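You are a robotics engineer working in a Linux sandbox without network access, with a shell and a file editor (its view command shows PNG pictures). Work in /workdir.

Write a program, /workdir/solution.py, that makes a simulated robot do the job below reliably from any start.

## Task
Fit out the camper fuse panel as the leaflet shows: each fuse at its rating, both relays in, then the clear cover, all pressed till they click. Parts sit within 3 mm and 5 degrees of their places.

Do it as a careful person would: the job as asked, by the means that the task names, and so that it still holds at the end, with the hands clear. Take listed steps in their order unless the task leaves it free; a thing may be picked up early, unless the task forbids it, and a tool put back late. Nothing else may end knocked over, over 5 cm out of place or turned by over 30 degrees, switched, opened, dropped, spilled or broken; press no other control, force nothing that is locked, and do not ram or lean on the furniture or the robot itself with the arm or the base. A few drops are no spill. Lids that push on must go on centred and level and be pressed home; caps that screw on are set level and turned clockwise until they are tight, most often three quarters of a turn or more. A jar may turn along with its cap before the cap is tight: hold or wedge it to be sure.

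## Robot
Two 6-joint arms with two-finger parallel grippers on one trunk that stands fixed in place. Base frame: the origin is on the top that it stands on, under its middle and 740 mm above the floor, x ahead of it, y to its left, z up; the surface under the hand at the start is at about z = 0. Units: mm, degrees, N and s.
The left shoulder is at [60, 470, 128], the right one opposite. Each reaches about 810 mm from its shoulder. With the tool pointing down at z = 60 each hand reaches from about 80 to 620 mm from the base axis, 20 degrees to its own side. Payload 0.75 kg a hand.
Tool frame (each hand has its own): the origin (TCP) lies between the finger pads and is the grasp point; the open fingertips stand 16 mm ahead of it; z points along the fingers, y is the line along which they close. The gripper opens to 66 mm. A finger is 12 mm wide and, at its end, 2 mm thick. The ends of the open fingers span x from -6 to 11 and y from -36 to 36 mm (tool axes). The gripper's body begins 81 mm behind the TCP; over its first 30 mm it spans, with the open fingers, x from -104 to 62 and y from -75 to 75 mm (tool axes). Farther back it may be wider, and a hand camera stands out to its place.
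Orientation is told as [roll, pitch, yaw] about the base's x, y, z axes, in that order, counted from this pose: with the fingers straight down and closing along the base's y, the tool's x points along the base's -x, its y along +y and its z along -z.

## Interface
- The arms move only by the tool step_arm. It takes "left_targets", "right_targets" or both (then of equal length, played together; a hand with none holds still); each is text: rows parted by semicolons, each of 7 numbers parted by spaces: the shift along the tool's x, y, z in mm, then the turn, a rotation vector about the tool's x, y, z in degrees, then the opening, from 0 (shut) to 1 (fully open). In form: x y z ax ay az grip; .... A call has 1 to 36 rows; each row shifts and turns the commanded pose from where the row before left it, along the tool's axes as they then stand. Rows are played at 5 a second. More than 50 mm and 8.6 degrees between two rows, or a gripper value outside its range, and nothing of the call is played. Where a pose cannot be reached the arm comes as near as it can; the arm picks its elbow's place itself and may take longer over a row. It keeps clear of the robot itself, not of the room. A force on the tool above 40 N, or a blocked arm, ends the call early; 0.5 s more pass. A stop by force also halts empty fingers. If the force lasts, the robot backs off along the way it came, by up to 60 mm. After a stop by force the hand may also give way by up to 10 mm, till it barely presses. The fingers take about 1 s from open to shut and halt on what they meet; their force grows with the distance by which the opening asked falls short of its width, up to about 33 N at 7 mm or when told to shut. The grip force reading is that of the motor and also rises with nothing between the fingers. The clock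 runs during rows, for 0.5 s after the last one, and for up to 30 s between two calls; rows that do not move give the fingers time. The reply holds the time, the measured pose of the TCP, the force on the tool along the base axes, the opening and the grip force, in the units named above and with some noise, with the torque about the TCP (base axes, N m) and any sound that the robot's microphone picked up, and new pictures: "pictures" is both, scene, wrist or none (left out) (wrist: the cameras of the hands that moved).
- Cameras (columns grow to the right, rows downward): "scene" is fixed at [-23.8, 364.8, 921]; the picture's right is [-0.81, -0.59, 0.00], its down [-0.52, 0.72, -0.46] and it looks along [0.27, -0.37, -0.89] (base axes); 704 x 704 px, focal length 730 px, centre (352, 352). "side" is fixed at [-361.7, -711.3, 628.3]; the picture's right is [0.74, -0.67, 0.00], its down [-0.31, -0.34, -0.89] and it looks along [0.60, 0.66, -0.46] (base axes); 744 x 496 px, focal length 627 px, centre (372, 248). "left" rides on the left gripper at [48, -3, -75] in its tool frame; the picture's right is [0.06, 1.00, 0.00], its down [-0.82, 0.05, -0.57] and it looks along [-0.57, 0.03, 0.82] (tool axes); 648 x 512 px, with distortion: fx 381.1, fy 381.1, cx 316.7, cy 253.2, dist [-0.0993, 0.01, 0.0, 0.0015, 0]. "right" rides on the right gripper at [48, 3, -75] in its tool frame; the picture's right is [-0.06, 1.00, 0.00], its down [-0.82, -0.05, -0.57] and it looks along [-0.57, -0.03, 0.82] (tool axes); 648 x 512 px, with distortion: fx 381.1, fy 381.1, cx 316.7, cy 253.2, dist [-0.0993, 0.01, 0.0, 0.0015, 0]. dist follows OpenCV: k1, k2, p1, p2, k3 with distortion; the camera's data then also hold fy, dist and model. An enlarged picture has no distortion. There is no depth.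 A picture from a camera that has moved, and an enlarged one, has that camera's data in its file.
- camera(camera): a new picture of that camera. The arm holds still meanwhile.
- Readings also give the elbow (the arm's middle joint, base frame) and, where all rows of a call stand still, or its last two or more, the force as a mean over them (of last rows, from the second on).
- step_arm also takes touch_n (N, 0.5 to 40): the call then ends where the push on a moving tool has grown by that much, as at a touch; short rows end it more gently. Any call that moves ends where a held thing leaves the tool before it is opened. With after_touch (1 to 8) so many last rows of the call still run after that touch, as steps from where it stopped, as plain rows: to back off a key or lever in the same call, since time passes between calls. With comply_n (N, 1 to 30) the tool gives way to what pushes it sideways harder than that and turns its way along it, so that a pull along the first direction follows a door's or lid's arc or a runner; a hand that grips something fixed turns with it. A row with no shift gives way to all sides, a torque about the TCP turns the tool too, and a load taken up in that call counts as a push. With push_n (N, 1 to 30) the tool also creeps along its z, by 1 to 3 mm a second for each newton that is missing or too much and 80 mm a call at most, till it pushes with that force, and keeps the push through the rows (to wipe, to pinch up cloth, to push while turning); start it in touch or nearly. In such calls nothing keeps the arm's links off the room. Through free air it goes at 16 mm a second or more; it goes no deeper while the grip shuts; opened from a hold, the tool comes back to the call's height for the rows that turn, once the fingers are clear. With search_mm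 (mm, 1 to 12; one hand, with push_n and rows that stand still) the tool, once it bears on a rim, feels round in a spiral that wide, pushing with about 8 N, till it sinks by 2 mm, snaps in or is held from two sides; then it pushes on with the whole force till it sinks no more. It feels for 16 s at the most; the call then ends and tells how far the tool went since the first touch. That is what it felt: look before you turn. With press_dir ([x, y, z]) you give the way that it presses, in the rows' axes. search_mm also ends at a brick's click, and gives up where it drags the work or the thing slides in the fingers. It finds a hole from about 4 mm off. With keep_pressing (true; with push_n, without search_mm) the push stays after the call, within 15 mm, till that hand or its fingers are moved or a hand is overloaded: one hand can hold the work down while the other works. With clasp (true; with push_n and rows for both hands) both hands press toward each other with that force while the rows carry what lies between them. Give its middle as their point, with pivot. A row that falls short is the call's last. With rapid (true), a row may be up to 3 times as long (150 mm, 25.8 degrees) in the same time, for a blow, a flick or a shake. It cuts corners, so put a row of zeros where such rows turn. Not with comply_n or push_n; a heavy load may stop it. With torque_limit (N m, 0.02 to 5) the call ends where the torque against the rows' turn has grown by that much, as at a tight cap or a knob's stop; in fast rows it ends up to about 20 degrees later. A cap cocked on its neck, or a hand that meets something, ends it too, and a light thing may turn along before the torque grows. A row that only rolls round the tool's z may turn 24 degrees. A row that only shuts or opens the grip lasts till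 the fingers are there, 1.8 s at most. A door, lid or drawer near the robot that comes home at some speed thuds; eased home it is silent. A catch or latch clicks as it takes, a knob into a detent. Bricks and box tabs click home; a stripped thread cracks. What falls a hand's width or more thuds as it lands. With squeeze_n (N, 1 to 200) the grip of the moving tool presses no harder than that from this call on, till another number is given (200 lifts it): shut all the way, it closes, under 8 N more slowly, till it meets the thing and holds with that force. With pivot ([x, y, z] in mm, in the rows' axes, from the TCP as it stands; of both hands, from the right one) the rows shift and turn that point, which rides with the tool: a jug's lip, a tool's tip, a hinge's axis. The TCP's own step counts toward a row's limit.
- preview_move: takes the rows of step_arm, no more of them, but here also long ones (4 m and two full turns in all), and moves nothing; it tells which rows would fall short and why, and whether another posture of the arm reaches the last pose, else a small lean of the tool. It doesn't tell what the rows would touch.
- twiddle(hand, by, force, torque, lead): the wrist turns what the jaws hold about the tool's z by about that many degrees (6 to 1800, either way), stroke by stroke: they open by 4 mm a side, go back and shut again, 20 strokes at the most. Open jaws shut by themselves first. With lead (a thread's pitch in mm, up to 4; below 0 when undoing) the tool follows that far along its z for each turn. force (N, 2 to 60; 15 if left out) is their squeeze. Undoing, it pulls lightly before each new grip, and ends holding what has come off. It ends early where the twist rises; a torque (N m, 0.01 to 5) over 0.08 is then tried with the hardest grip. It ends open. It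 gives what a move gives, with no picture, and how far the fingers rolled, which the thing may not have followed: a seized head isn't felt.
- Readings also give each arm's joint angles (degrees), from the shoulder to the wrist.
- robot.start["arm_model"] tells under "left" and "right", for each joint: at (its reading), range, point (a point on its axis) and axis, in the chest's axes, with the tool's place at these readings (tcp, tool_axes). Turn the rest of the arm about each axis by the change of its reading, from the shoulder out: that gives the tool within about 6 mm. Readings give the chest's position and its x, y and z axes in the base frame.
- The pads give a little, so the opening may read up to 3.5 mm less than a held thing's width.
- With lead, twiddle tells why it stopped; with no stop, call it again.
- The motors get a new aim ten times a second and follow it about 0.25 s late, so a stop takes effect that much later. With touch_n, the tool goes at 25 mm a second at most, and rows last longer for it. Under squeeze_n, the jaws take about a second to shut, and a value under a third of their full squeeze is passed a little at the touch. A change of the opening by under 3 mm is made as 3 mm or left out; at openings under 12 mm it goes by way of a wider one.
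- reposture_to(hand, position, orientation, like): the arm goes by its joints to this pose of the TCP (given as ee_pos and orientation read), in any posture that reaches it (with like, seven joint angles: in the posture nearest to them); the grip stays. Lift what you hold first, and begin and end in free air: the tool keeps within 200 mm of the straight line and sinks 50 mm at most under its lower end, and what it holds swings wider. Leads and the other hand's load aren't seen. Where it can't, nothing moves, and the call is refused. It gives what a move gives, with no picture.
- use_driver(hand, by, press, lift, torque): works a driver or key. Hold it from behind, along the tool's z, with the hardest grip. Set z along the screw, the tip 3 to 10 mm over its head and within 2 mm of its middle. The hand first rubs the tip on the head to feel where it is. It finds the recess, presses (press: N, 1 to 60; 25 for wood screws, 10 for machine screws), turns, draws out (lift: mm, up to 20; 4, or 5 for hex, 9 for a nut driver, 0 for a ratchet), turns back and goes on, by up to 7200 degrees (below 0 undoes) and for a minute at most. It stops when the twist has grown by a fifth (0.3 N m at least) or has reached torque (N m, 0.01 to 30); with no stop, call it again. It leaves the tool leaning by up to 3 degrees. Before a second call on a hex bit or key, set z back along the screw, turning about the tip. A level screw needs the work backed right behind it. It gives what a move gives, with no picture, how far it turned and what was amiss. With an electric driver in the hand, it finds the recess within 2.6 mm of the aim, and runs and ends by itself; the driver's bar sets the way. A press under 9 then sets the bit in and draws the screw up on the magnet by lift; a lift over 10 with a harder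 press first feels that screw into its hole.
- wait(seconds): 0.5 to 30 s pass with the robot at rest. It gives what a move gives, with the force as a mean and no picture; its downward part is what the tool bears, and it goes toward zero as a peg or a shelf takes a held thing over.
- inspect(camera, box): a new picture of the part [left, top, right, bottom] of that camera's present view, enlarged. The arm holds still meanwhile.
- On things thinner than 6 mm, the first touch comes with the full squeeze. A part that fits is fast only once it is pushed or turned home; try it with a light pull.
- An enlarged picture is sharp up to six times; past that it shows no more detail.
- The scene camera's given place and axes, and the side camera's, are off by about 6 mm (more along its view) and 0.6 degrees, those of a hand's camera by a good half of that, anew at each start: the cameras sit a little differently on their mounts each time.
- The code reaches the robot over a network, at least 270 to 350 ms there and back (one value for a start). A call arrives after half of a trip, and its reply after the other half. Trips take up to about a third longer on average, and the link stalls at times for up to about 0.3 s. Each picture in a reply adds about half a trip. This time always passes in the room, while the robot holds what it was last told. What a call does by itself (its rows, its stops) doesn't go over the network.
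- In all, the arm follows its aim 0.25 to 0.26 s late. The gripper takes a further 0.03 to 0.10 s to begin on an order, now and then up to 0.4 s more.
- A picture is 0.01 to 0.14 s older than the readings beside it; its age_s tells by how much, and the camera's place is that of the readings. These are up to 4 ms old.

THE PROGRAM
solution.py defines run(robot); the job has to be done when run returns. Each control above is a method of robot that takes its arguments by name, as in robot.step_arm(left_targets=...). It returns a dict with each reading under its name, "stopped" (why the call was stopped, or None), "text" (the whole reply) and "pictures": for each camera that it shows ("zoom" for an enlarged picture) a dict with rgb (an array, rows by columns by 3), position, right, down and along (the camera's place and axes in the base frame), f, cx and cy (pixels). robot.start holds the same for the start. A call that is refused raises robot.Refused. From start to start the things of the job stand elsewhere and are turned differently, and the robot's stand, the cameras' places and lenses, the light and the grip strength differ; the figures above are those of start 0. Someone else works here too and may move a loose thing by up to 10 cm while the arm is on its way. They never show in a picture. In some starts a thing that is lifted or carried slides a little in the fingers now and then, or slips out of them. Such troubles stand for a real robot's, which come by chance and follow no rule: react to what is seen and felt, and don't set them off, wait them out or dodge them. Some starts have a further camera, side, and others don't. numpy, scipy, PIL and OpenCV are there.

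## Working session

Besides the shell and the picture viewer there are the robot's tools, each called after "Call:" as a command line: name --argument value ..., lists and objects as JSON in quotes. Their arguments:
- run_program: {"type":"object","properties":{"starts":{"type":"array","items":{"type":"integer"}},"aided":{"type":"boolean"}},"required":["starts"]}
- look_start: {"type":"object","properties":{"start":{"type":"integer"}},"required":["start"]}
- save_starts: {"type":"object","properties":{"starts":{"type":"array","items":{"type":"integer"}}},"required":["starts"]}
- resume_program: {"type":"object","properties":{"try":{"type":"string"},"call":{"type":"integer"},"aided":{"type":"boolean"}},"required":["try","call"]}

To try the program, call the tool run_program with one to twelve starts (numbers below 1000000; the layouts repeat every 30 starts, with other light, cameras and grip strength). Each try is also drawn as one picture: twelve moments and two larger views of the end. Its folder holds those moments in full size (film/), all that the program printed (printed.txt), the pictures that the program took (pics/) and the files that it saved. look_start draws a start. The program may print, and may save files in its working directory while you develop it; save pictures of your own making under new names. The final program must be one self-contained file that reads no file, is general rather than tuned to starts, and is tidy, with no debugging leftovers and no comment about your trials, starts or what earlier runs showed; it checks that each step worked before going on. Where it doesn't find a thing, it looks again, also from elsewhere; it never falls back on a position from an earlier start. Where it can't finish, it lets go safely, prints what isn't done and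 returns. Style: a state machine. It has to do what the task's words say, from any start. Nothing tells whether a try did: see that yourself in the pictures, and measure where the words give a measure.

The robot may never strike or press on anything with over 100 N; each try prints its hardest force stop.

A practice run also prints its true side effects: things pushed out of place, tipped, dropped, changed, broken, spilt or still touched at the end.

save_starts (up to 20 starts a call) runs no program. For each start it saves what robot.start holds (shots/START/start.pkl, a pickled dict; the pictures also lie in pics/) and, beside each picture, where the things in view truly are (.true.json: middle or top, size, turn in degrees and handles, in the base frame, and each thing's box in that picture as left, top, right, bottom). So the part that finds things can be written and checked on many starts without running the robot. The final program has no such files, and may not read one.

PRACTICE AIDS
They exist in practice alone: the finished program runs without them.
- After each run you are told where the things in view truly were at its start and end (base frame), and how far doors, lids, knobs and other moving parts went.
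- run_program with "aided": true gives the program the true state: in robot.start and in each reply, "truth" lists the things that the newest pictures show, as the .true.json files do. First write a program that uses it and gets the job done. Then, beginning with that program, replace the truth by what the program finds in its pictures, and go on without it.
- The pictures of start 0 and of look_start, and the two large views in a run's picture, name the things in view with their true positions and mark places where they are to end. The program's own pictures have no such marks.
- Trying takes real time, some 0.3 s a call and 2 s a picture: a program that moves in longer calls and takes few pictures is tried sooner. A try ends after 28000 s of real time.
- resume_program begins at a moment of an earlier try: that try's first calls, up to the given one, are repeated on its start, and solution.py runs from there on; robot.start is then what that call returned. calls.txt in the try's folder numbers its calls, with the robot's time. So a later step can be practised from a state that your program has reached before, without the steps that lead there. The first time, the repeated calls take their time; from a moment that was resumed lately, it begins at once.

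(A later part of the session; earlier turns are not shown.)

```bash
cd /workdir && ls && wc -l src/*.py && cat mk.sh && cat src/n_job.py
```

```text
base.py
dev.py
dev_old.py
e.py
e_drop.py
ed.py
lib.py
m1.py
m2.py
m3.py
m4.py
m5.py
mk.sh
p1.py
p2.py
p3.py
p4.py
p5.py
p6.py
pics
reg.pkl
reg.py
rel.pkl
runs
shots
show.py
sm.py
solution.py
src
src_bak1
src_bak2
src_bak3
src_bak4
start0
t1.py
t10.py
t11.py
t12.py
t13.py
t14.py
t15.py
t16.py
t17.py
t18.py
t19.py
t2.py
t20.py
t21.py
t22.py
t23.py
t24.py
t25.py
t26.py
t27.py
t28.py
t29.py
t3.py
t30.py
t31.py
t32.py
t33.py
t34.py
t35.py
t36.py
t37.py
t38.py
t39.py
t4.py
t40.py
t41.py
t42.py
t43.py
t44.py
t45.py
t46.py
t47.py
t48.py
t49.py
t4b.py
t5.py
t50.py
t51.py
t52.py
t53.py
t54.py
t55.py
t56.py
t57.py
t58.py
t59.py
t6.py
t7.py
t8.py
t9.py
v
    73 src/a_geom.py
   148 src/b_view.py
   119 src/c_panel.py
   212 src/d_shape.py
    67 src/e_colour.py
    42 src/f_parts.py
   297 src/g_find.py
    78 src/h_kin.py
   263 src/i_arm.py
    38 src/j_room.py
   135 src/k_bench.py
   199 src/l_plan.py
   122 src/m_moves.py
   385 src/n_job.py
  2178 total
cat src/[a-y]_*.py dev.py ${1:-e.py} > solution.py

# ---------------------------------------------------------------------------
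# The job, as a state machine: each state is a method that names the next one
# ---------------------------------------------------------------------------
# Overview poses: x, the distance out to the arm's side, and tilt.
SURVEY_POSES = {"left": [(325, 170, 12), (240, 170, 0), (200, 170, -20)],
                "right": [(325, 420, 12), (240, 420, 0), (200, 420, -20),
                          (200, 130, -20), (240, 130, 0), (325, 130, 12)]}
# Views of the panel, as for the left arm: yaw, tilt, where along the panel, distance.
PANEL_VIEWS = [(0, 20, 20, 230), (60, -15, 60, 220), (-70, 25, 30, 200), (-90, 0, 50, 230)]
UNMISTAKABLE = 11  # more slots than match when the row is taken for its shifted self
AIMS = [(0, 0), (0, 0), (2.3, 0), (-2.3, 0), (0, 2.3), (0, -2.3)]
PRESSES = [(14, 0), (20, 0), (23, 0), (25, 3), (26, -3), (27, 5), (28, -5), (29, 7), (30, -7), (31, 7), (32, -7), (33, 0), (34, 0)]
MOST_VISITS = {"survey": 5, "calibrate": 3, "locate": 14, "plan": 14, "insert": 7, "press": 9}


class Dropped(Exception):
    """The part is no longer in the hand."""


class Job:
    def __init__(self, robot):
        self.robot = robot
        self.arms = [Arm(robot, side) for side in ("left", "right")]
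        self.bench = Bench(self.arms)
        self.arm = None
        self.part = self.bench.parts[0]
        self.plan_made = self.grip = self.panel_here = None
        self.views = []
        self.calibrated = self.stale = False
        self.clicks_before = 0
        self.visits = collections.Counter()

    def run(self, state="start"):
        while state != "done":
            self.visits[state] += 1
            if self.visits[state] > MOST_VISITS.get(state, 20) and state != "finish":
                state = "finish"
            state = self.step(state)
        for part in self.bench.parts:
            if not part.fitted:
                print("Not done:", part.name)

    def step(self, state):
        try:
            return getattr(self, state)()
        except (Halted, Dropped, self.robot.Refused):
            return "done" if state == "finish" else "recover"

    # --- shared moves ------------------------------------------------------
    def go(self, target):
        """Moves the working arm, and makes sure that what it carries is still there."""
        held = self.part if self.grip else None
        load = apply(self.grip.hold, held.shape.hull) if held else None
        travel(self.arm, target, self.bench.blocks(without=held), load)
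        self.check_grip()

    def slide(self, target, step=8.0):
        if self.arm.move(target, step)["stopped"]:
            raise Halted
        self.check_grip()

    def withdraw(self, target):
        """Goes from a touch back into free air."""
        if self.arm.move(target, 6, learn=False)["stopped"]:
            raise Halted
        self.arm.anchor()
        self.arm.settle(target, 12)
        self.check_grip()

    def check_grip(self):
        if self.grip and self.arm.width < self.grip.width - 6:
            raise Dropped

    def park(self):
        self.go(tool_pose((300, self.arm.linkage.shoulder[1], 280), 0))

    def use(self, arm):
        if self.arm not in (None, arm):
            self.park()
        self.arm = arm

    def go_to_view(self, point, distance, yaws=range(0, 360, 30)):
        """Brings a hand's camera to look at a point; tells whether one could."""
        def poses(arm):
            return [aimed(arm, point, distance + more, yaw, tilt)
                    for yaw in yaws for tilt in (0, 15, -15, 30) for more in (0, -25)]
        found = nearest_pose(self.arms, self.arm, poses, self.bench.blocks(), 66, 12)
        if found:
            self.use(found[0])
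            self.arm.opening = FULL_OPENING
            self.go(found[1])
        return found is not None

    def sight_panel(self, view, guess, reach, least):
        """Notes how this hand's camera sees the panel; gives its pose if `least` slots show."""
        track = track_panel(view, guess, reach, (8, 8, 8, 30, 30, 30))
        if track is None or len(track[1]) < least:
            return None
        view.arm.sightings.append(sighting(view, track[0], track[2]))
        return track[0]

    def look_at(self, pose):
        """A close picture of the part, which is believed to have this pose."""
        shape = self.part.shape
        return self.arm.look() if shape is COVER else self.arm.look(shape.centre(pose), 35)

    def measure_hold(self):
        """Sees how the part sits between the fingers."""
        arm, part = self.arm, self.part
        view = self.look_at(arm.pose @ self.grip.hold)
        hold = find_held(view, part.colour, part.shape, self.grip.hold)
        if hold is not None:
            self.grip = Grip(hold, self.grip.width, spare=9)
        return hold is not None

    def can_place(self, pose):
        planner = Planner(self.bench, self.arms, self.arm, self.part)
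        return planner.strain(self.arm, self.grip, shift(z=4) @ pose, -SLACK) < np.inf

    def clicks(self):
        return sum(arm.clicks for arm in self.arms)

    def has_clicked(self):
        return self.clicks() > self.clicks_before

    def let_go(self):
        arm = self.arm
        arm.push(2)
        self.part.pose = arm.pose @ self.grip.hold
        deeper = max(0.0, PAD[2] - self.part.shape.centre(self.grip.hold)[2])
        opening, self.grip = self.grip.opening, None
        arm.grip(opening, 3)
        self.withdraw(arm.pose @ shift(z=-STAND_OFF - deeper))

    # --- states ------------------------------------------------------------
    def start(self):
        for self.arm in reversed(self.arms):
            self.slide(shift(x=-25, z=max(0, 270 - self.arm.pose[2, 3])) @ self.arm.pose, 25)
            if self.arm is not self.arms[0]:
                self.park()
        return "survey"

    def survey(self):
        """Takes pictures that together show the whole bench."""
        self.views = []
        for arm in sorted(self.arms, key=lambda arm: arm is not self.arm):
            self.use(arm)
            arm.opening = FULL_OPENING
            outward = np.sign(arm.linkage.shoulder[1])
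            sway = 25 * (self.visits["survey"] % 3 - 1)
            for x, y, tilt in SURVEY_POSES[arm.side]:
                self.go(tool_pose((x, outward * y + sway, 315), 0, tilt))
                self.views.append(arm.look())
        return "read" if self.calibrated else "calibrate"

    def calibrate(self):
        """Finds the panel, and learns from views of it what each arm's readings are off by."""
        bench = self.bench
        for arm in self.arms:
            own = [view for view in self.views if view.arm is arm]
            arm.bench_colour, arm.sightings = bench_colour(own), []
            arm.find_fingers(own)
        for view in self.views:
            view.arm.place_view(view)
        tracks = (self.sight_panel(view, guess, 25, least) for least in (UNMISTAKABLE, 6)
                  for view in reversed(self.views) for guess in panel_guesses(view, 1))
        seen = next((pose for pose in tracks if pose is not None), None)
        if seen is None:
            return "survey"
        bench.panel = calibrate(self.arms, flat(*seen[:2, 3], yaw_of(seen)))
        bench.find_leaflet([view.arm.place_view(view) for view in self.views])
        for arm in sorted(self.arms, key=lambda arm: arm is not self.arm):
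            self.use(arm)
            outward = np.sign(arm.linkage.shoulder[1])
            for yaw, tilt, along, distance in PANEL_VIEWS:
                poses = [aimed(arm, apply(bench.panel, (0, outward * (along + more), DECK_Z)),
                               distance, outward * yaw, tilt) for more in (0, 40, 80, 120)]
                poses = [pose for pose in poses if awkwardness(arm, pose) < np.inf
                         and bench.blocks().room_for(pose, hand_points(66)) > 25]
                if not poses:
                    continue
                self.go(poses[0])
                self.views.append(arm.look())
                reach, least = (30, 6) if arm.sightings else (50, UNMISTAKABLE)
                if self.sight_panel(self.views[-1], bench.panel, reach, least) is not None:
                    bench.panel = calibrate(self.arms, bench.panel)
        for arm in self.arms:
            arm.sightings = []
        for view in self.views:
            self.sight_panel(view.arm.place_view(view), bench.panel, 14, 6)
        bench.panel = calibrate(self.arms, bench.panel)
        self.calibrated = all(len(arm.sightings) >= 2 for arm in self.arms)
        return "read" if self.calibrated else "survey"

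    def read(self):
        self.bench.read([view.arm.place_view(view) for view in self.views])
        self.views, self.stale = [], False
        return "locate"

    def locate(self):
        """Looks closely at the part that is next."""
        part, shape = self.part, self.part.shape
        if part.pose is None:
            return "survey"
        centre, quality = shape.centre(part.pose), 0.0
        if shape is COVER:
            if self.go_to_view(centre, 290, [yaw_of(part.pose) + turn for turn in
                                             (0, 180, 25, -25, 155, 205)]):
                view = self.bench.hide_pale(self.arm.look())
                pose, quality = find_cover(view, part.pose, self.bench.support)
        elif self.go_to_view(centre, 170):
            view = self.bench.hide_fitted(self.arm.look(centre, 48))
            pose, quality = find_part(view, part.colour, shape, centre, 28, self.bench.support)
        if quality > (0.55 if self.visits["survey"] < 2 else 0.45):
            part.pose, part.rough = pose, False
            in_socket = self.bench.in_socket(part, pose) and self.visits["press"] % 6 != 3
            return "press" if in_socket else "plan"
        if self.stale or not part.other_places:
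            return "survey"
        part.pose, part.rough = shape.placed(np.eye(4), part.other_places.pop(0)), True
        return "locate"

    def plan(self):
        self.plan_made = Planner(self.bench, self.arms, self.arm, self.part).plan()
        return "pick" if self.plan_made else "survey" if self.visits["survey"] < 2 else "finish"

    def pick(self):
        part, shape, grip = self.part, self.part.shape, self.plan_made.grip
        self.use(self.plan_made.arm)
        arm = self.arm
        arm.opening, self.stale = grip.opening, True
        part.misses.append((arm, grip.tool(part.pose)))
        self.go(grip.tool(part.pose) @ shift(z=-STAND_OFF))
        if shape is not COVER:
            pose = find_again(self.look_at(part.pose), part.colour, shape, part.pose)
        elif self.bench.in_socket(part, part.pose):
            pose = part.pose
        else:
            pose = find_again(self.bench.hide_pale(arm.look()), part.colour, shape, part.pose)
        if pose is None:
            return "locate"
        expected, part.pose = part.pose, pose
        if not alike(pose, expected, 12, 8):
            return "plan"
        tool = grip.tool(pose)
        self.slide(tool @ shift(z=-22))
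        self.slide(tool, 4)
        if arm.settle(tool) < 4:
            hold = inv(arm.pose) @ pose
            arm.grip(0, 6, squeeze_n=28 if shape is COVER else 200)
            if abs(arm.width - grip.width + 1) < 4:
                self.grip = Grip(centred(shape, hold), grip.width, spare=9)
                if self.measure_hold():
                    part.misses.pop()
                    self.withdraw(shift(z=STAND_OFF) @ arm.pose)
                    return "carry"
        self.grip = None
        arm.grip(grip.opening, 3)
        self.slide(arm.pose @ shift(z=-STAND_OFF))
        return "locate"

    def carry(self):
        """Brings the part over its place, and sees whether it has slid on the way."""
        plan = self.plan_made
        self.measure_hold()
        if self.can_place(plan.target):
            self.go(shift(z=30) @ self.grip.tool(plan.target))
            self.measure_hold()
        if not self.can_place(plan.target):
            return "put_aside"
        return "insert" if plan.final else "set_down"

    def put_aside(self):
        """Plans to set the part down wherever the present grip allows."""
        self.part.pose = self.arm.pose @ self.grip.hold
        planner = Planner(self.bench, self.arms, self.arm, self.part)
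        self.plan_made = planner.by_station([(0.0, self.arm, self.grip)], Plan(), 2 * TOPPLE)
        if self.plan_made is None:
            return "insert"
        self.go(shift(z=30) @ self.grip.tool(self.plan_made.target))
        self.measure_hold()
        return "set_down"

    def set_down(self):
        part, rest = self.part, self.plan_made.target
        foot = apply(inv(rest), part.shape.centre(rest) * [1, 1, 0])
        descent = Descent(self.arm, self.grip.tool(rest), apply(self.grip.hold, foot))
        descent.touch()
        self.arm.push(7)
        self.let_go()
        part.pose, part.other_places = rest, []
        return "locate"

    def insert(self):
        """Feels the part into its socket, far enough for it to stand by itself."""
        arm, part, shape = self.arm, self.part, self.part.shape
        view = arm.look().without(arm.pose @ self.grip.hold, shape.all_points)
        track = track_panel(view, self.bench.panel, 5, (1, 1, 1, 3, 3, 3))
        seat = self.bench.seat_for(part, arm.pose @ self.grip.hold, track and track[0])
        self.clicks_before = self.clicks()
        first_hold = self.grip.hold
        for _ in AIMS:
            entry = seat @ shift(*AIMS[self.visits["aim"] % len(AIMS)], shape.travel)
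            self.visits["aim"] += 1
            tip = apply(self.grip.hold, (0, 0, -shape.pin_length))
            descent = Descent(arm, self.grip.tool(entry), tip)
            descent.touch(1.5)
            arm.seek(3, 10)
            self.check_grip()
            if shape is not COVER:  # down on the panel, its edges are seen too poorly
                self.measure_hold()
            error = twist(inv(seat) @ arm.pose @ self.grip.hold)
            print("     SEEK", error, "tip", apply(arm.pose @ self.grip.hold, (0, 0, -shape.pin_length)) - seat[:3, 3])
            if self.has_clicked() or self.bench.in_socket(part, arm.pose @ self.grip.hold):
                self.let_go()
                return "press"
            self.withdraw(shift(z=24) @ descent.target)
            if shape is COVER:
                self.measure_hold()
            if not (self.can_place(seat) and alike(self.grip.hold, first_hold, 7, 45)):
                break
        return "put_aside"

    def press(self):
        """Presses the part home with the tips of the shut fingers."""
        part, shape = self.part, self.part.shape
        seat = self.bench.panel @ part.seat
        along = (0, 70, -70)[(self.visits["press"] - 1) % 3] if shape is COVER else 0
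        poses = [tool_pose(apply(seat, (0, along, shape.high[2] + 30)), yaw_of(seat) + yaw, tilt)
                 for yaw in (90, -90) for tilt in (0, 10, -10, 20, -20)]
        poses = [pose @ shift(*-fingertip(pose)) for pose in poses]
        found = nearest_pose(self.arms, self.arm, lambda arm: poses, self.bench.blocks(without=part), 0, 0)
        if found is None:
            return "finish"
        arm, above = found
        self.use(arm)
        arm.opening = 0
        self.go(above)
        arm.grip(0, 2)
        proud = np.clip(part.pose[2, 3] - seat[2, 3], 1, shape.travel)
        descent = Descent(arm, shift(z=proud - 30) @ above, fingertip(above))
        descent.touch()
        middle = descent.offset
        for force, sway in PRESSES:
            clicked = self.has_clicked()
            aside = 3 * (middle - descent.offset) * [1, 1, 0] + seat[:3, 1] * sway * (not clicked)
            stopped = arm.push(22 if clicked else force, descent.point, aside)["stopped"]
            if stopped or clicked or descent.height + proud < -4:
                break
        height, clicked = descent.height + proud, self.has_clicked()
        print("     PRESS height", height, "clicks", self.clicks() - self.clicks_before)
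        arm.push(0)
        self.withdraw(above)
        if abs(height) < (2 if clicked else 0.8):
            part.pose, part.fitted = seat, True
            return "next_part"
        if height < -4:
            return "survey"
        part.pose = shift(z=height) @ seat
        return "press" if self.visits["press"] % 3 else "plan" if shape is COVER else "locate"

    def next_part(self):
        self.visits.clear()
        self.part = next((part for part in self.bench.parts if not part.fitted), None)
        return "locate" if self.part else "finish"

    def recover(self):
        """After a stop or a drop: up and away, then on from what is seen."""
        arm = self.arm
        if self.grip and arm.width < self.grip.width - 6:
            self.grip = None
        arm.move(shift(z=45) @ arm.pose)
        return "carry" if self.grip else "survey"

    def finish(self):
        if self.grip and self.put_aside() == "set_down":
            self.set_down()
        self.arm.opening = FULL_OPENING
        self.park()
        return "done"


def run(robot):
    Job(robot).run()
```

```bash
cd /workdir && cat src/a_geom.py src/f_parts.py src/h_kin.py src/i_arm.py src/j_room.py
```

```text
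import collections
import copy
import functools
import itertools

import cv2
import numpy as np
from scipy.ndimage import binary_fill_holes
from scipy.optimize import least_squares
from scipy.spatial.transform import Rotation

# ---------------------------------------------------------------------------
# Poses: 4 x 4 matrices, in mm and degrees
# ---------------------------------------------------------------------------
inv = np.linalg.inv
norm = np.linalg.norm
TOOL_DOWN = np.diag([-1.0, 1.0, -1.0])
UP = np.array([0.0, 0.0, 1.0])


def rot(vector):
    return Rotation.from_rotvec(np.radians(vector)).as_matrix()


def rotvec(matrix):
    return np.degrees(Rotation.from_matrix(matrix[:3, :3]).as_rotvec())


def frame(turn=(0, 0, 0), shift=(0, 0, 0)):
    """The pose with this turn (a rotation vector or a matrix) and this shift."""
    pose = np.eye(4)
    pose[:3, :3] = turn if np.ndim(turn) == 2 else rot(turn)
    pose[:3, 3] = shift
    return pose


def shift(x=0.0, y=0.0, z=0.0):
    return frame(np.eye(3), (x, y, z))


def flat(x, y, yaw, z=0.0):
    """The pose of something that stands level."""
    return frame((0, 0, yaw), (x, y, z))


def twist(pose):
    """Rotation vector and shift of a pose, as six numbers."""
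    return np.r_[rotvec(pose), pose[:3, 3]]


def untwist(six):
    return frame(six[:3], six[3:6])


def apply(pose, points):
    return np.asarray(points, float) @ pose[:3, :3].T + pose[:3, 3]


def yaw_of(pose):
    return np.degrees(np.arctan2(pose[1, 0], pose[0, 0]))


def wrap(angle, period=360.0):
    return (angle + period / 2) % period - period / 2


def alike(a, b, distance, angle):
    return norm((a - b)[:3, 3]) < distance and norm(rotvec(inv(a) @ b)) < angle


def between(a, b, share):
    return a @ untwist(twist(inv(a) @ b) * share)


# ---------------------------------------------------------------------------
# The things on the bench
# ---------------------------------------------------------------------------
FUSE = Shape([((-14, -3.72, 0), (14, 3.72, 20), 0.5), ((-14.5, -4.45, 18.8), (14.5, 4.45, 21.4), 1.0)],
             [((x - 4, -0.4, -12.7), (x + 4, 0.4, 0)) for x in (-8.35, 8.35)])
RELAY = Shape([((-14, -14, 0), (14, 14, 25), 1.6)],
              [((x - a, y - b, -11), (x + a, y + b, 0)) for x, y, kind in RELAY_PINS
               for a, b in [(3.15, 0.4) if kind == 1 else (0.4, 3.15)]],
              mark=np.array([(0.45, -5.9, 25), (0.45, 5.9, 25), (9.5, 0, 25)]))
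COVER = Shape([((-23.2, -126.2, 0), (23.2, 126.2, 40), 1.0)])
HOLDER_Z = 20.0
FUSE_HOLDER = Shape([((-30, -125, 0), (30, 125, HOLDER_Z), 0.0)])
RELAY_HOLDER = Shape([((-30, -65, 0), (30, 65, HOLDER_Z), 0.0)])
# The leaflet stands as a tent; its origin is the middle of its front foot.
LEAFLET_POINTS = np.array([(x, y, z) for y in (-212, 212) for x, z in ((0, 0), (193, 0), (133, 265))])
LEAFLET_SLOPE = frame((0, 26.6, 0))
PANEL_BOXES = [((-42, -131, 0), (28, 131, LABEL_Z)), ((-20, -123, 0), (20, 123, DECK_Z)),
               ((28, -30, 0), (42, 112, 15)), ((-13, -152, 0), (13, 152, 8))]


class Part:
    """Something to be fitted; `seat` is its pose in the panel's axes when it is home."""

    def __init__(self, name, colour, shape, seat):
        self.name, self.colour, self.shape, self.seat = name, colour, shape, seat
        self.pose = None
        self.rough = True
        self.fitted = False
        self.other_places = []
        self.rests = []
        self.misses = []


def parts_in_order():
    """The leaflet's steps: 30, 50, 20, 60 and 40 A along the row, the relays, the cover."""
    ratings = [(30, "green"), (50, "red"), (20, "yellow"), (60, "blue"), (40, "orange")]
    fuses = [Part(f"{amps} A fuse", colour, FUSE, shift(0, y, DECK_Z))
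             for (amps, colour), y in zip(ratings, FUSE_Y)]
    relays = [Part(f"{nth} relay", "grey", RELAY, shift(0, y, DECK_Z))
              for nth, y in zip(("first", "second"), RELAY_Y)]
    return fuses + relays + [Part("cover", "clear", COVER, shift(z=LABEL_Z))]

# ---------------------------------------------------------------------------
# The arm's geometry
# ---------------------------------------------------------------------------
def turn_y(angle):
    c, s = np.cos(np.radians(angle)), np.sin(np.radians(angle))
    return np.array([[c, 0, s], [0, 1, 0], [-s, 0, c]])


def turn_z(angle):
    c, s = np.cos(np.radians(angle)), np.sin(np.radians(angle))
    return np.array([[c, -s, 0], [s, c, 0], [0, 0, 1]])


class Linkage:
    """Six joints: waist, shoulder, elbow, and a wrist whose three axes meet."""

    def __init__(self, model, chest):
        moving = [i for i, (low, high) in enumerate(model["range"]) if high > low]
        self.moving = moving
        self.limits = np.array(model["range"])[moving]
        points = np.array(model["point"])[moving] + chest
        self.sense = np.sign(model["axis"][0][2])
        self.shoulder = points[1]
        self.upper, self.fore = norm(points[2] - points[1]), norm(points[4] - points[2])
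        self.hand = norm(model["tcp"] + np.array(chest) - points[4])
        rise = np.degrees(np.arccos((points[2] - points[1])[2] / self.upper))
        waist = np.radians(self.sense * model["at"][0])
        ahead = (points[2] - points[1])[:2] @ [np.cos(waist), np.sin(waist)]
        self.crook = np.copysign(rise, ahead) - model["at"][1]

    def chain(self, q):
        """The tool's pose, and each joint's place and axis."""
        waist = turn_z(self.sense * q[0])
        fore = waist @ turn_y(q[1] + q[2])
        rolled = fore @ turn_z(self.sense * q[3])
        tool = rolled @ turn_y(q[4]) @ turn_z(self.sense * q[5])
        elbow = self.shoulder + (waist @ turn_y(q[1] + self.crook))[:, 2] * self.upper
        wrist = elbow + fore[:, 2] * self.fore
        places = np.array([self.shoulder, self.shoulder, elbow, wrist, wrist, wrist])
        axes = np.array([self.sense * waist[:, 2], waist[:, 1], waist[:, 1],
                         self.sense * fore[:, 2], rolled[:, 1], self.sense * tool[:, 2]])
        return frame(tool, wrist + tool[:, 2] * self.hand), places, axes

    def pose(self, q):
        return self.chain(q)[0]

    def joints(self, pose, margin=0.0, longest=None, strict=True):
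        """The joint angles for a tool pose, elbow up; None where it is out of reach."""
        x, y, z = pose[:3, 3] - pose[:3, 2] * self.hand - self.shoulder
        span = np.sqrt(x * x + y * y + z * z)
        if strict and not 150 < span < (longest or 598.0):
            return None
        waist = np.degrees(np.arctan2(y, x))
        lean = np.degrees(np.arctan2(np.hypot(x, y), z))
        a, b = self.upper, self.fore
        span = min(span, a + b - 3 if longest is None else longest)
        upper = lean - np.degrees(np.arccos((a * a + span * span - b * b) / (2 * a * span)))
        fore = lean + np.degrees(np.arccos((b * b + span * span - a * a) / (2 * b * span)))
        rest = (turn_z(waist) @ turn_y(fore)).T @ pose[:3, :3]
        roll, pitch, spin = np.degrees([np.arctan2(rest[1, 2], rest[0, 2]),
                                        np.arccos(np.clip(rest[2, 2], -1, 1)),
                                        np.arctan2(rest[2, 1], -rest[2, 0])])
        q = np.array([self.sense * waist, upper - self.crook, fore - upper + self.crook,
                      self.sense * roll, pitch, self.sense * spin])
        within = (q > self.limits[:, 0] + margin).all() and (q < self.limits[:, 1] - margin).all()
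        return q if within or not strict else None


def read_pose(reply, side):
    turn = Rotation.from_euler("xyz", reply[side + "_orientation"], degrees=True).as_matrix()
    return frame(turn @ TOOL_DOWN, reply[side + "_ee_pos"])


def tool_pose(point, yaw, tilt=0.0):
    """The tool pointing down at this yaw; a tilt above 0 lowers the hand camera's side."""
    return frame(turn_z(yaw) @ TOOL_DOWN @ turn_y(-tilt), point)


# ---------------------------------------------------------------------------
# An arm: what its readings are off by, and moves that allow for its friction
# ---------------------------------------------------------------------------
FULL_OPENING = 66.0
PAD = np.array([4.9, 0.0, 8.0])
EYE = np.array([48.0, 0.0, -75.0])
# Edges of the finger on the +y side, from its inner face: tip, inner back, outer front.
FINGER_EDGES = np.array([[(11.3, 0.1, 16.2), (-1.6, 0.0, 16.0)],
                         [(-1.6, 0.0, 16.0), (-16.6, 4.2, -24.8)],
                         [(9.4, 4.7, 10.0), (15.4, 17.75, -20.0)]])
KNUCKLE = np.array([(21, 8, -52), (21, 120, -52), (-35, 9, -75), (-35, 120, -75)])
OFFSET_SIGMA = np.array([2.0, 0.4, 0.4, 4.0, 3.0, 3.0])
MOUNT_SIGMA = np.array([0.3, 0.3, 0.3, 3.0, 3.0, 4.0])
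FINGER_MOUNT_SIGMA = np.array([0.3, 0.3, 0.3, 0.4, 0.3, 0.6])
STAND_SIGMA = np.array([0.15, 0.15, 0.15, 1.0, 1.0, 1.0])
JOINT_FRICTION = np.array([0.12, 0.8, 0.42, 0.05, 0.2, 0.15])
STIFFNESS = np.array([3.0, 4.0, 4.0, 1.5, 1.5, 0.3])  # N m per degree
PUSH_GAIN = np.array([0.5, 0.5, 0.75])


def fingertip(tool):
    """The lowest point of the shut fingers: the middle of their end, or its edge if they lean."""
    return np.array([4.9 - 6.0 * np.clip(8 * tool[2, 0], -1, 1), 0.0, 16.0])


class Halted(Exception):
    """A move through what should have been free air was stopped."""


class Arm:
    def __init__(self, robot, side):
        self.robot, self.side = robot, side
        start = robot.start
        self.linkage = Linkage(start["arm_model"][side], start["chest position"])
        self.reply = start
        self.command = read_pose(start, side)
        self.opening = FULL_OPENING
        self.optics = View(start["pictures"][side])
        self.lens = inv(self.command) @ self.optics.told
        self.offsets = np.zeros(6)
        self.mount, self.mount_prior = np.zeros(6), (np.zeros(6), MOUNT_SIGMA)
        self.stand = np.zeros(6)
        self.lag = {1: JOINT_FRICTION.copy(), -1: -JOINT_FRICTION}
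        self.sightings = []
        self.clicks = 0
        self.adrift = False
        self.bench_colour = WOOD

    # --- where it is -------------------------------------------------------
    def angles(self, pose):
        return self.linkage.joints(pose, strict=False)

    def true_pose(self, q):
        return untwist(self.stand) @ self.linkage.pose(q + self.offsets)

    def joints_for(self, pose, **limits):
        """The readings at which the tool truly has this pose; None if out of reach."""
        q = self.linkage.joints(inv(untwist(self.stand)) @ pose, **limits)
        return None if q is None else q - self.offsets

    @property
    def q(self):
        return self.angles(read_pose(self.reply, self.side))

    @property
    def pose(self):
        return self.true_pose(self.q)

    @property
    def width(self):
        return self.reply[self.side + "_grip_width"]

    @property
    def force(self):
        return np.array(self.reply[self.side + "_force"])

    @property
    def camera(self):
        return untwist(self.mount) @ self.lens

    def place_view(self, view):
        """Gives a picture of this hand its camera's true pose, and marks the fingers in it."""
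        view.arm, view.q = self, self.angles(view.told @ inv(self.lens))
        view.tool = self.true_pose(view.q)
        view.pose, view.bench = view.tool @ self.camera, self.bench_colour
        view.hidden[:] = 0
        for side in (-1, 1):
            finger = view.tool @ np.diag([1.0, side, 1.0, 1.0]) @ shift(y=view.width / 2)
            margin = view.focal[0] * 0.012
            view.hide(finger, np.vstack([FINGER_EDGES.reshape(-1, 3), (21.8, 31.7, -52)]), margin)
            view.hide(finger, np.vstack([FINGER_EDGES[1], KNUCKLE]) + [0, 1, 0], margin)
        return view

    def look(self, point=None, radius=0.0):
        """A picture of the hand's camera: all of it, or enlarged round a point in the room."""
        if point is None:
            picture = self.robot.camera(camera=self.side)["pictures"][self.side]
        else:
            point, size = apply(inv(self.pose @ self.camera), point), self.optics.size
            half = np.clip(radius * self.optics.focal[0] / max(point[2], 30), 50, size.min() / 2)
            middle = np.clip(self.optics.project(point), half, size - half)
            box = [int(edge) for edge in (*(middle - half), *(middle + half))]
            picture = self.robot.inspect(camera=self.side, box=box)["pictures"]["zoom"]
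        view = View(picture)
        view.width = self.width
        return self.place_view(view)

    def find_fingers(self, views):
        """Learns how the camera sits on its mount from the open fingers' outline."""
        image = np.max([np.log(view.grey + 20) for view in views], axis=0)
        points, directions, middles = [], [], []
        for side in (-1, 1):
            edges = (FINGER_EDGES + [0, views[0].width / 2, 0]) * [1, side, 1]
            for (a, b), count in zip(edges, (6, 10, 10)):
                points += list(a + np.outer(np.linspace(0.15, 0.85, count), b - a))
                directions += [(b - a) / norm(b - a)] * count
                middles += [edges.mean((0, 1))] * count
        points, directions, middles = map(np.array, (points, directions, middles))
        view = copy.copy(views[0])
        view.pose, view.hidden = np.eye(4), np.zeros_like(view.hidden)
        pose = np.eye(4)
        for reach in (40, 25, 12, 6, 4):
            pixels, normals, values, shown = cross_profiles(view, image, inv(self.lens) @ pose,
                                                            points, directions, reach, middles)
            offsets, good = best_steps(values[:, 2:] - values[:, :-2], shown, 0.25)
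            view.pose = self.lens
            pose, error, _ = solve_pose(view, pose, points[good],
                                        (pixels + offsets[:, None] * normals)[good], normals[good],
                                        np.eye(4), MOUNT_SIGMA, reach * 0.15)
            view.pose = np.eye(4)
        if (abs(error) < 0.7).sum() > 0.7 * len(points):
            self.mount = twist(inv(pose))
            self.mount_prior = (self.mount.copy(), FINGER_MOUNT_SIGMA)

    # --- moving ------------------------------------------------------------
    def send(self, poses, hold=0, **options):
        """Plays a path of commanded poses, then `hold` still rows."""
        grip = float(np.clip(self.opening / FULL_OPENING, 0, 1))
        steps = []
        for pose in poses:
            step = twist(inv(self.command) @ pose)
            parts = int(max(norm(step[:3]) / 8.0, norm(step[3:]) / 45.0)) + 1
            path = [self.command @ untwist(step * i / parts) for i in range(parts + 1)]
            steps += [twist(inv(a) @ b) for a, b in zip(path, path[1:])]
            self.command = pose
        steps += [np.zeros(6)] * hold
        for first in range(0, len(steps), 36):
            rows = ";".join(" ".join(f"{value:.3f}" for value in (*step[3:], *step[:3], grip))
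                            for step in steps[first:first + 36])
            self.reply = self.robot.step_arm(**{self.side + "_targets": rows}, **options)
            sounds = " ".join(line for line in self.reply["text"].splitlines() if "heard:" in line)
            self.clicks += sounds.count("snap") + sounds.count("click") - sounds.count("pop")
            if self.reply["stopped"]:
                self.command = read_pose(self.reply, self.side)
                break
        return self.reply

    def follow(self, path, hold=1, learn=True):
        """Goes through joint readings, leading each joint by what it has been seen to lag."""
        begin = self.q
        lead = self.angles(self.command) - begin
        poses, turning_point, heading = [], begin.copy(), np.zeros(6)
        for q in path:
            moved = abs(q - turning_point) > 0.04
            heading[moved] = np.sign(q - turning_point)[moved]
            turning_point[moved] = q[moved]
            wanted = np.where(heading > 0, self.lag[1], np.where(heading < 0, self.lag[-1], lead))
            poses.append(self.linkage.pose(q + wanted))
        if not self.send(poses, hold)["stopped"] and learn:
            lag = self.angles(self.command) - self.q
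            for sense in (1, -1):
                slid = (heading == sense) & (abs(self.q - begin) > 0.15)
                stuck = (heading == sense) & ~slid & (sense * (lag - self.lag[sense]) > 0)
                change = np.where(slid, 0.6, 1.0 * stuck) * (lag - self.lag[sense])
                self.lag[sense] += np.clip(change, -0.7, 0.7)
        return self.reply

    def line(self, target, step=12.0):
        """Joint readings along the straight way to a true pose."""
        here = self.pose
        way = twist(inv(here) @ target)
        count = int(max(norm(way[3:]) / step, norm(way[:3]) / 5.0)) + 1
        return [self.joints_for(between(here, target, i / count), strict=False)
                for i in range(1, count + 1)]

    def move(self, target, step=12.0, learn=True):
        return self.follow(self.line(target, step), learn=learn)

    def settle(self, target, within=0.8):
        """Makes up for what a move fell short by; gives the distance that is left."""
        for _ in range(3):
            if norm((self.pose - target)[:3, 3]) < within or self.move(target, 3)["stopped"]:
                break
        return norm((self.pose - target)[:3, 3])

    def push(self, force, point=PAD, aside=(0, 0, 0)):
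        """Leads the joints so that they push straight down at a point of the tool.

        Waist, shoulder and elbow go by the force read; the wrist goes by its stiffness alone.
        """
        q, wanted = self.q, force * UP - aside
        tool, places, axes = self.linkage.chain(q)
        lead = self.angles(self.command) - q
        excess = np.cross(axes, places[-1] - places) @ ((self.force - wanted) * PUSH_GAIN) / 1000
        load = np.cross(axes, apply(tool, point) - places) @ wanted / 1000
        lead[:3] += excess[:3] / STIFFNESS[:3]
        lead[3:] = ((self.lag[1] + self.lag[-1]) / 2 - load / STIFFNESS)[3:]
        return self.send([self.linkage.pose(q + lead)], 2)

    def seek(self, reach, force):
        """Feels round in a spiral for a socket under the tool, and pushes into it."""
        down = [float(value) for value in self.command[:3, :3].T @ -UP]
        if not self.send([], 3, push_n=force, search_mm=reach, press_dir=down)["stopped"]:
            # The search has shifted the robot's aim by an unknown way; a touch stop draws it in.
            aim = self.command
            self.send([shift(z=0.7 * i) @ aim for i in range(1, 9)], touch_n=0.5)
            self.command = frame(aim[:3, :3], self.reply[self.side + "_ee_pos"])
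            self.adrift = True

    def anchor(self):
        """Sets the robot's aim to the one kept here, if they may differ. For free air only."""
        if self.adrift:
            self.adrift = False
            angles = Rotation.from_matrix(self.command[:3, :3] @ TOOL_DOWN).as_euler("xyz", degrees=True)
            self.reply = self.robot.reposture_to(
                hand=self.side, position=self.command[:3, 3].tolist(), orientation=angles.tolist(),
                like=list(self.reply[self.side + "_joint angles"]))

    def grip(self, opening, hold=2, **options):
        self.opening = opening
        return self.send([], hold, **options)


def calibrate(arms, panel):
    """Fits the arms' joint offsets and camera mounts, and the panel's pose, to all sightings."""
    arms = [arm for arm in arms if arm.sightings]

    def misfit(x):
        pose = flat(*x[:3])
        terms = []
        for arm, own in zip(arms, x[3:].reshape(-1, 3, 6)):
            offsets, mount, stand = own
            camera, base = untwist(mount) @ arm.lens, inv(pose) @ untwist(stand)
            terms += [offsets / OFFSET_SIGMA, (mount - arm.mount_prior[0]) / arm.mount_prior[1],
                      stand / STAND_SIGMA]
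            terms += [weight @ twist(inv(base @ arm.linkage.pose(q + offsets) @ camera @ seen))
                      for q, seen, weight in arm.sightings]
        return np.concatenate(terms)

    first = np.concatenate([[panel[0, 3], panel[1, 3], yaw_of(panel)]]
                           + [np.r_[arm.offsets, arm.mount, arm.stand] for arm in arms])
    x = least_squares(misfit, first, loss="soft_l1", f_scale=2.0, max_nfev=15, ftol=1e-4).x
    for arm, own in zip(arms, x[3:].reshape(-1, 3, 6)):
        arm.offsets, arm.mount, arm.stand = own.copy()
    return flat(*x[:3])


def sighting(view, pose, firmness):
    """What one picture tells of the panel: joint readings, pose in the camera, weight."""
    spread = 4 * inv(firmness) + np.diag([0.06, 0.1, 0.05, 0.25, 0.25, 0.25]) ** 2
    return view.q, inv(view.pose) @ pose, np.linalg.cholesky(inv(spread)).T


# ---------------------------------------------------------------------------
# Keeping clear: the hand as points, and what stands in the room as blocks
# ---------------------------------------------------------------------------
# Sections of a finger: z, its x from and to, its thickness, and the room it is given.
FINGER_SECTIONS = [(16, -3, 11.5, 2, 0), (10, -6, 12, 4.7, 0), (2, -8, 13, 8.2, 0.5),
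                   (-8, -11, 14, 12.5, 1), (-20, -16, 16, 18, 2), (-35, -22, 18, 24, 3),
                   (-52, -28, 22, 32, 4), (-68, -35, 22, 40, 5)]


@functools.lru_cache(maxsize=None)
def hand_points(opening):
    """Points on the hand in the tool's axes, each with the room it needs as a fourth number."""
    fingers = [(x, side * (opening / 2 + y), z, room)
               for z, back, front, thickness, room in FINGER_SECTIONS for side in (-1, 1)
               for x in np.linspace(back, front, 3) for y in (0, thickness)]
    body = np.vstack([surface_points((-104, -75, -111), (62, 75, -81), 31),
                      surface_points((-104, -35, -160), (62, 35, -130), 60),
                      surface_points((-35, -35, -235), (35, 35, -190), 80)])
    return np.vstack([fingers, np.c_[body, np.full(len(body), 7.0)]])


class Blocks:
    """Obstacles, each given by a pose and its low and high corner."""

    def __init__(self, blocks):
        poses, low, high = (np.array(column, float) for column in zip(*blocks))
        self.turns = poses[:, :3, :3]
        self.middles = poses[:, :3, 3] + np.einsum("nij,nj->ni", self.turns, (low + high) / 2)
        self.halves = (high - low) / 2

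    def gaps(self, points):
        """Each point's distance from the nearest block; below 0 inside one."""
        beyond = abs((points - self.middles[:, None]) @ self.turns) - self.halves[:, None]
        return (norm(np.maximum(beyond, 0), axis=2) + np.minimum(beyond.max(axis=2), 0)).min(0)

    def room_for(self, pose, points):
        return (self.gaps(apply(pose, points[:, :3])) - points[:, 3]).min()
```

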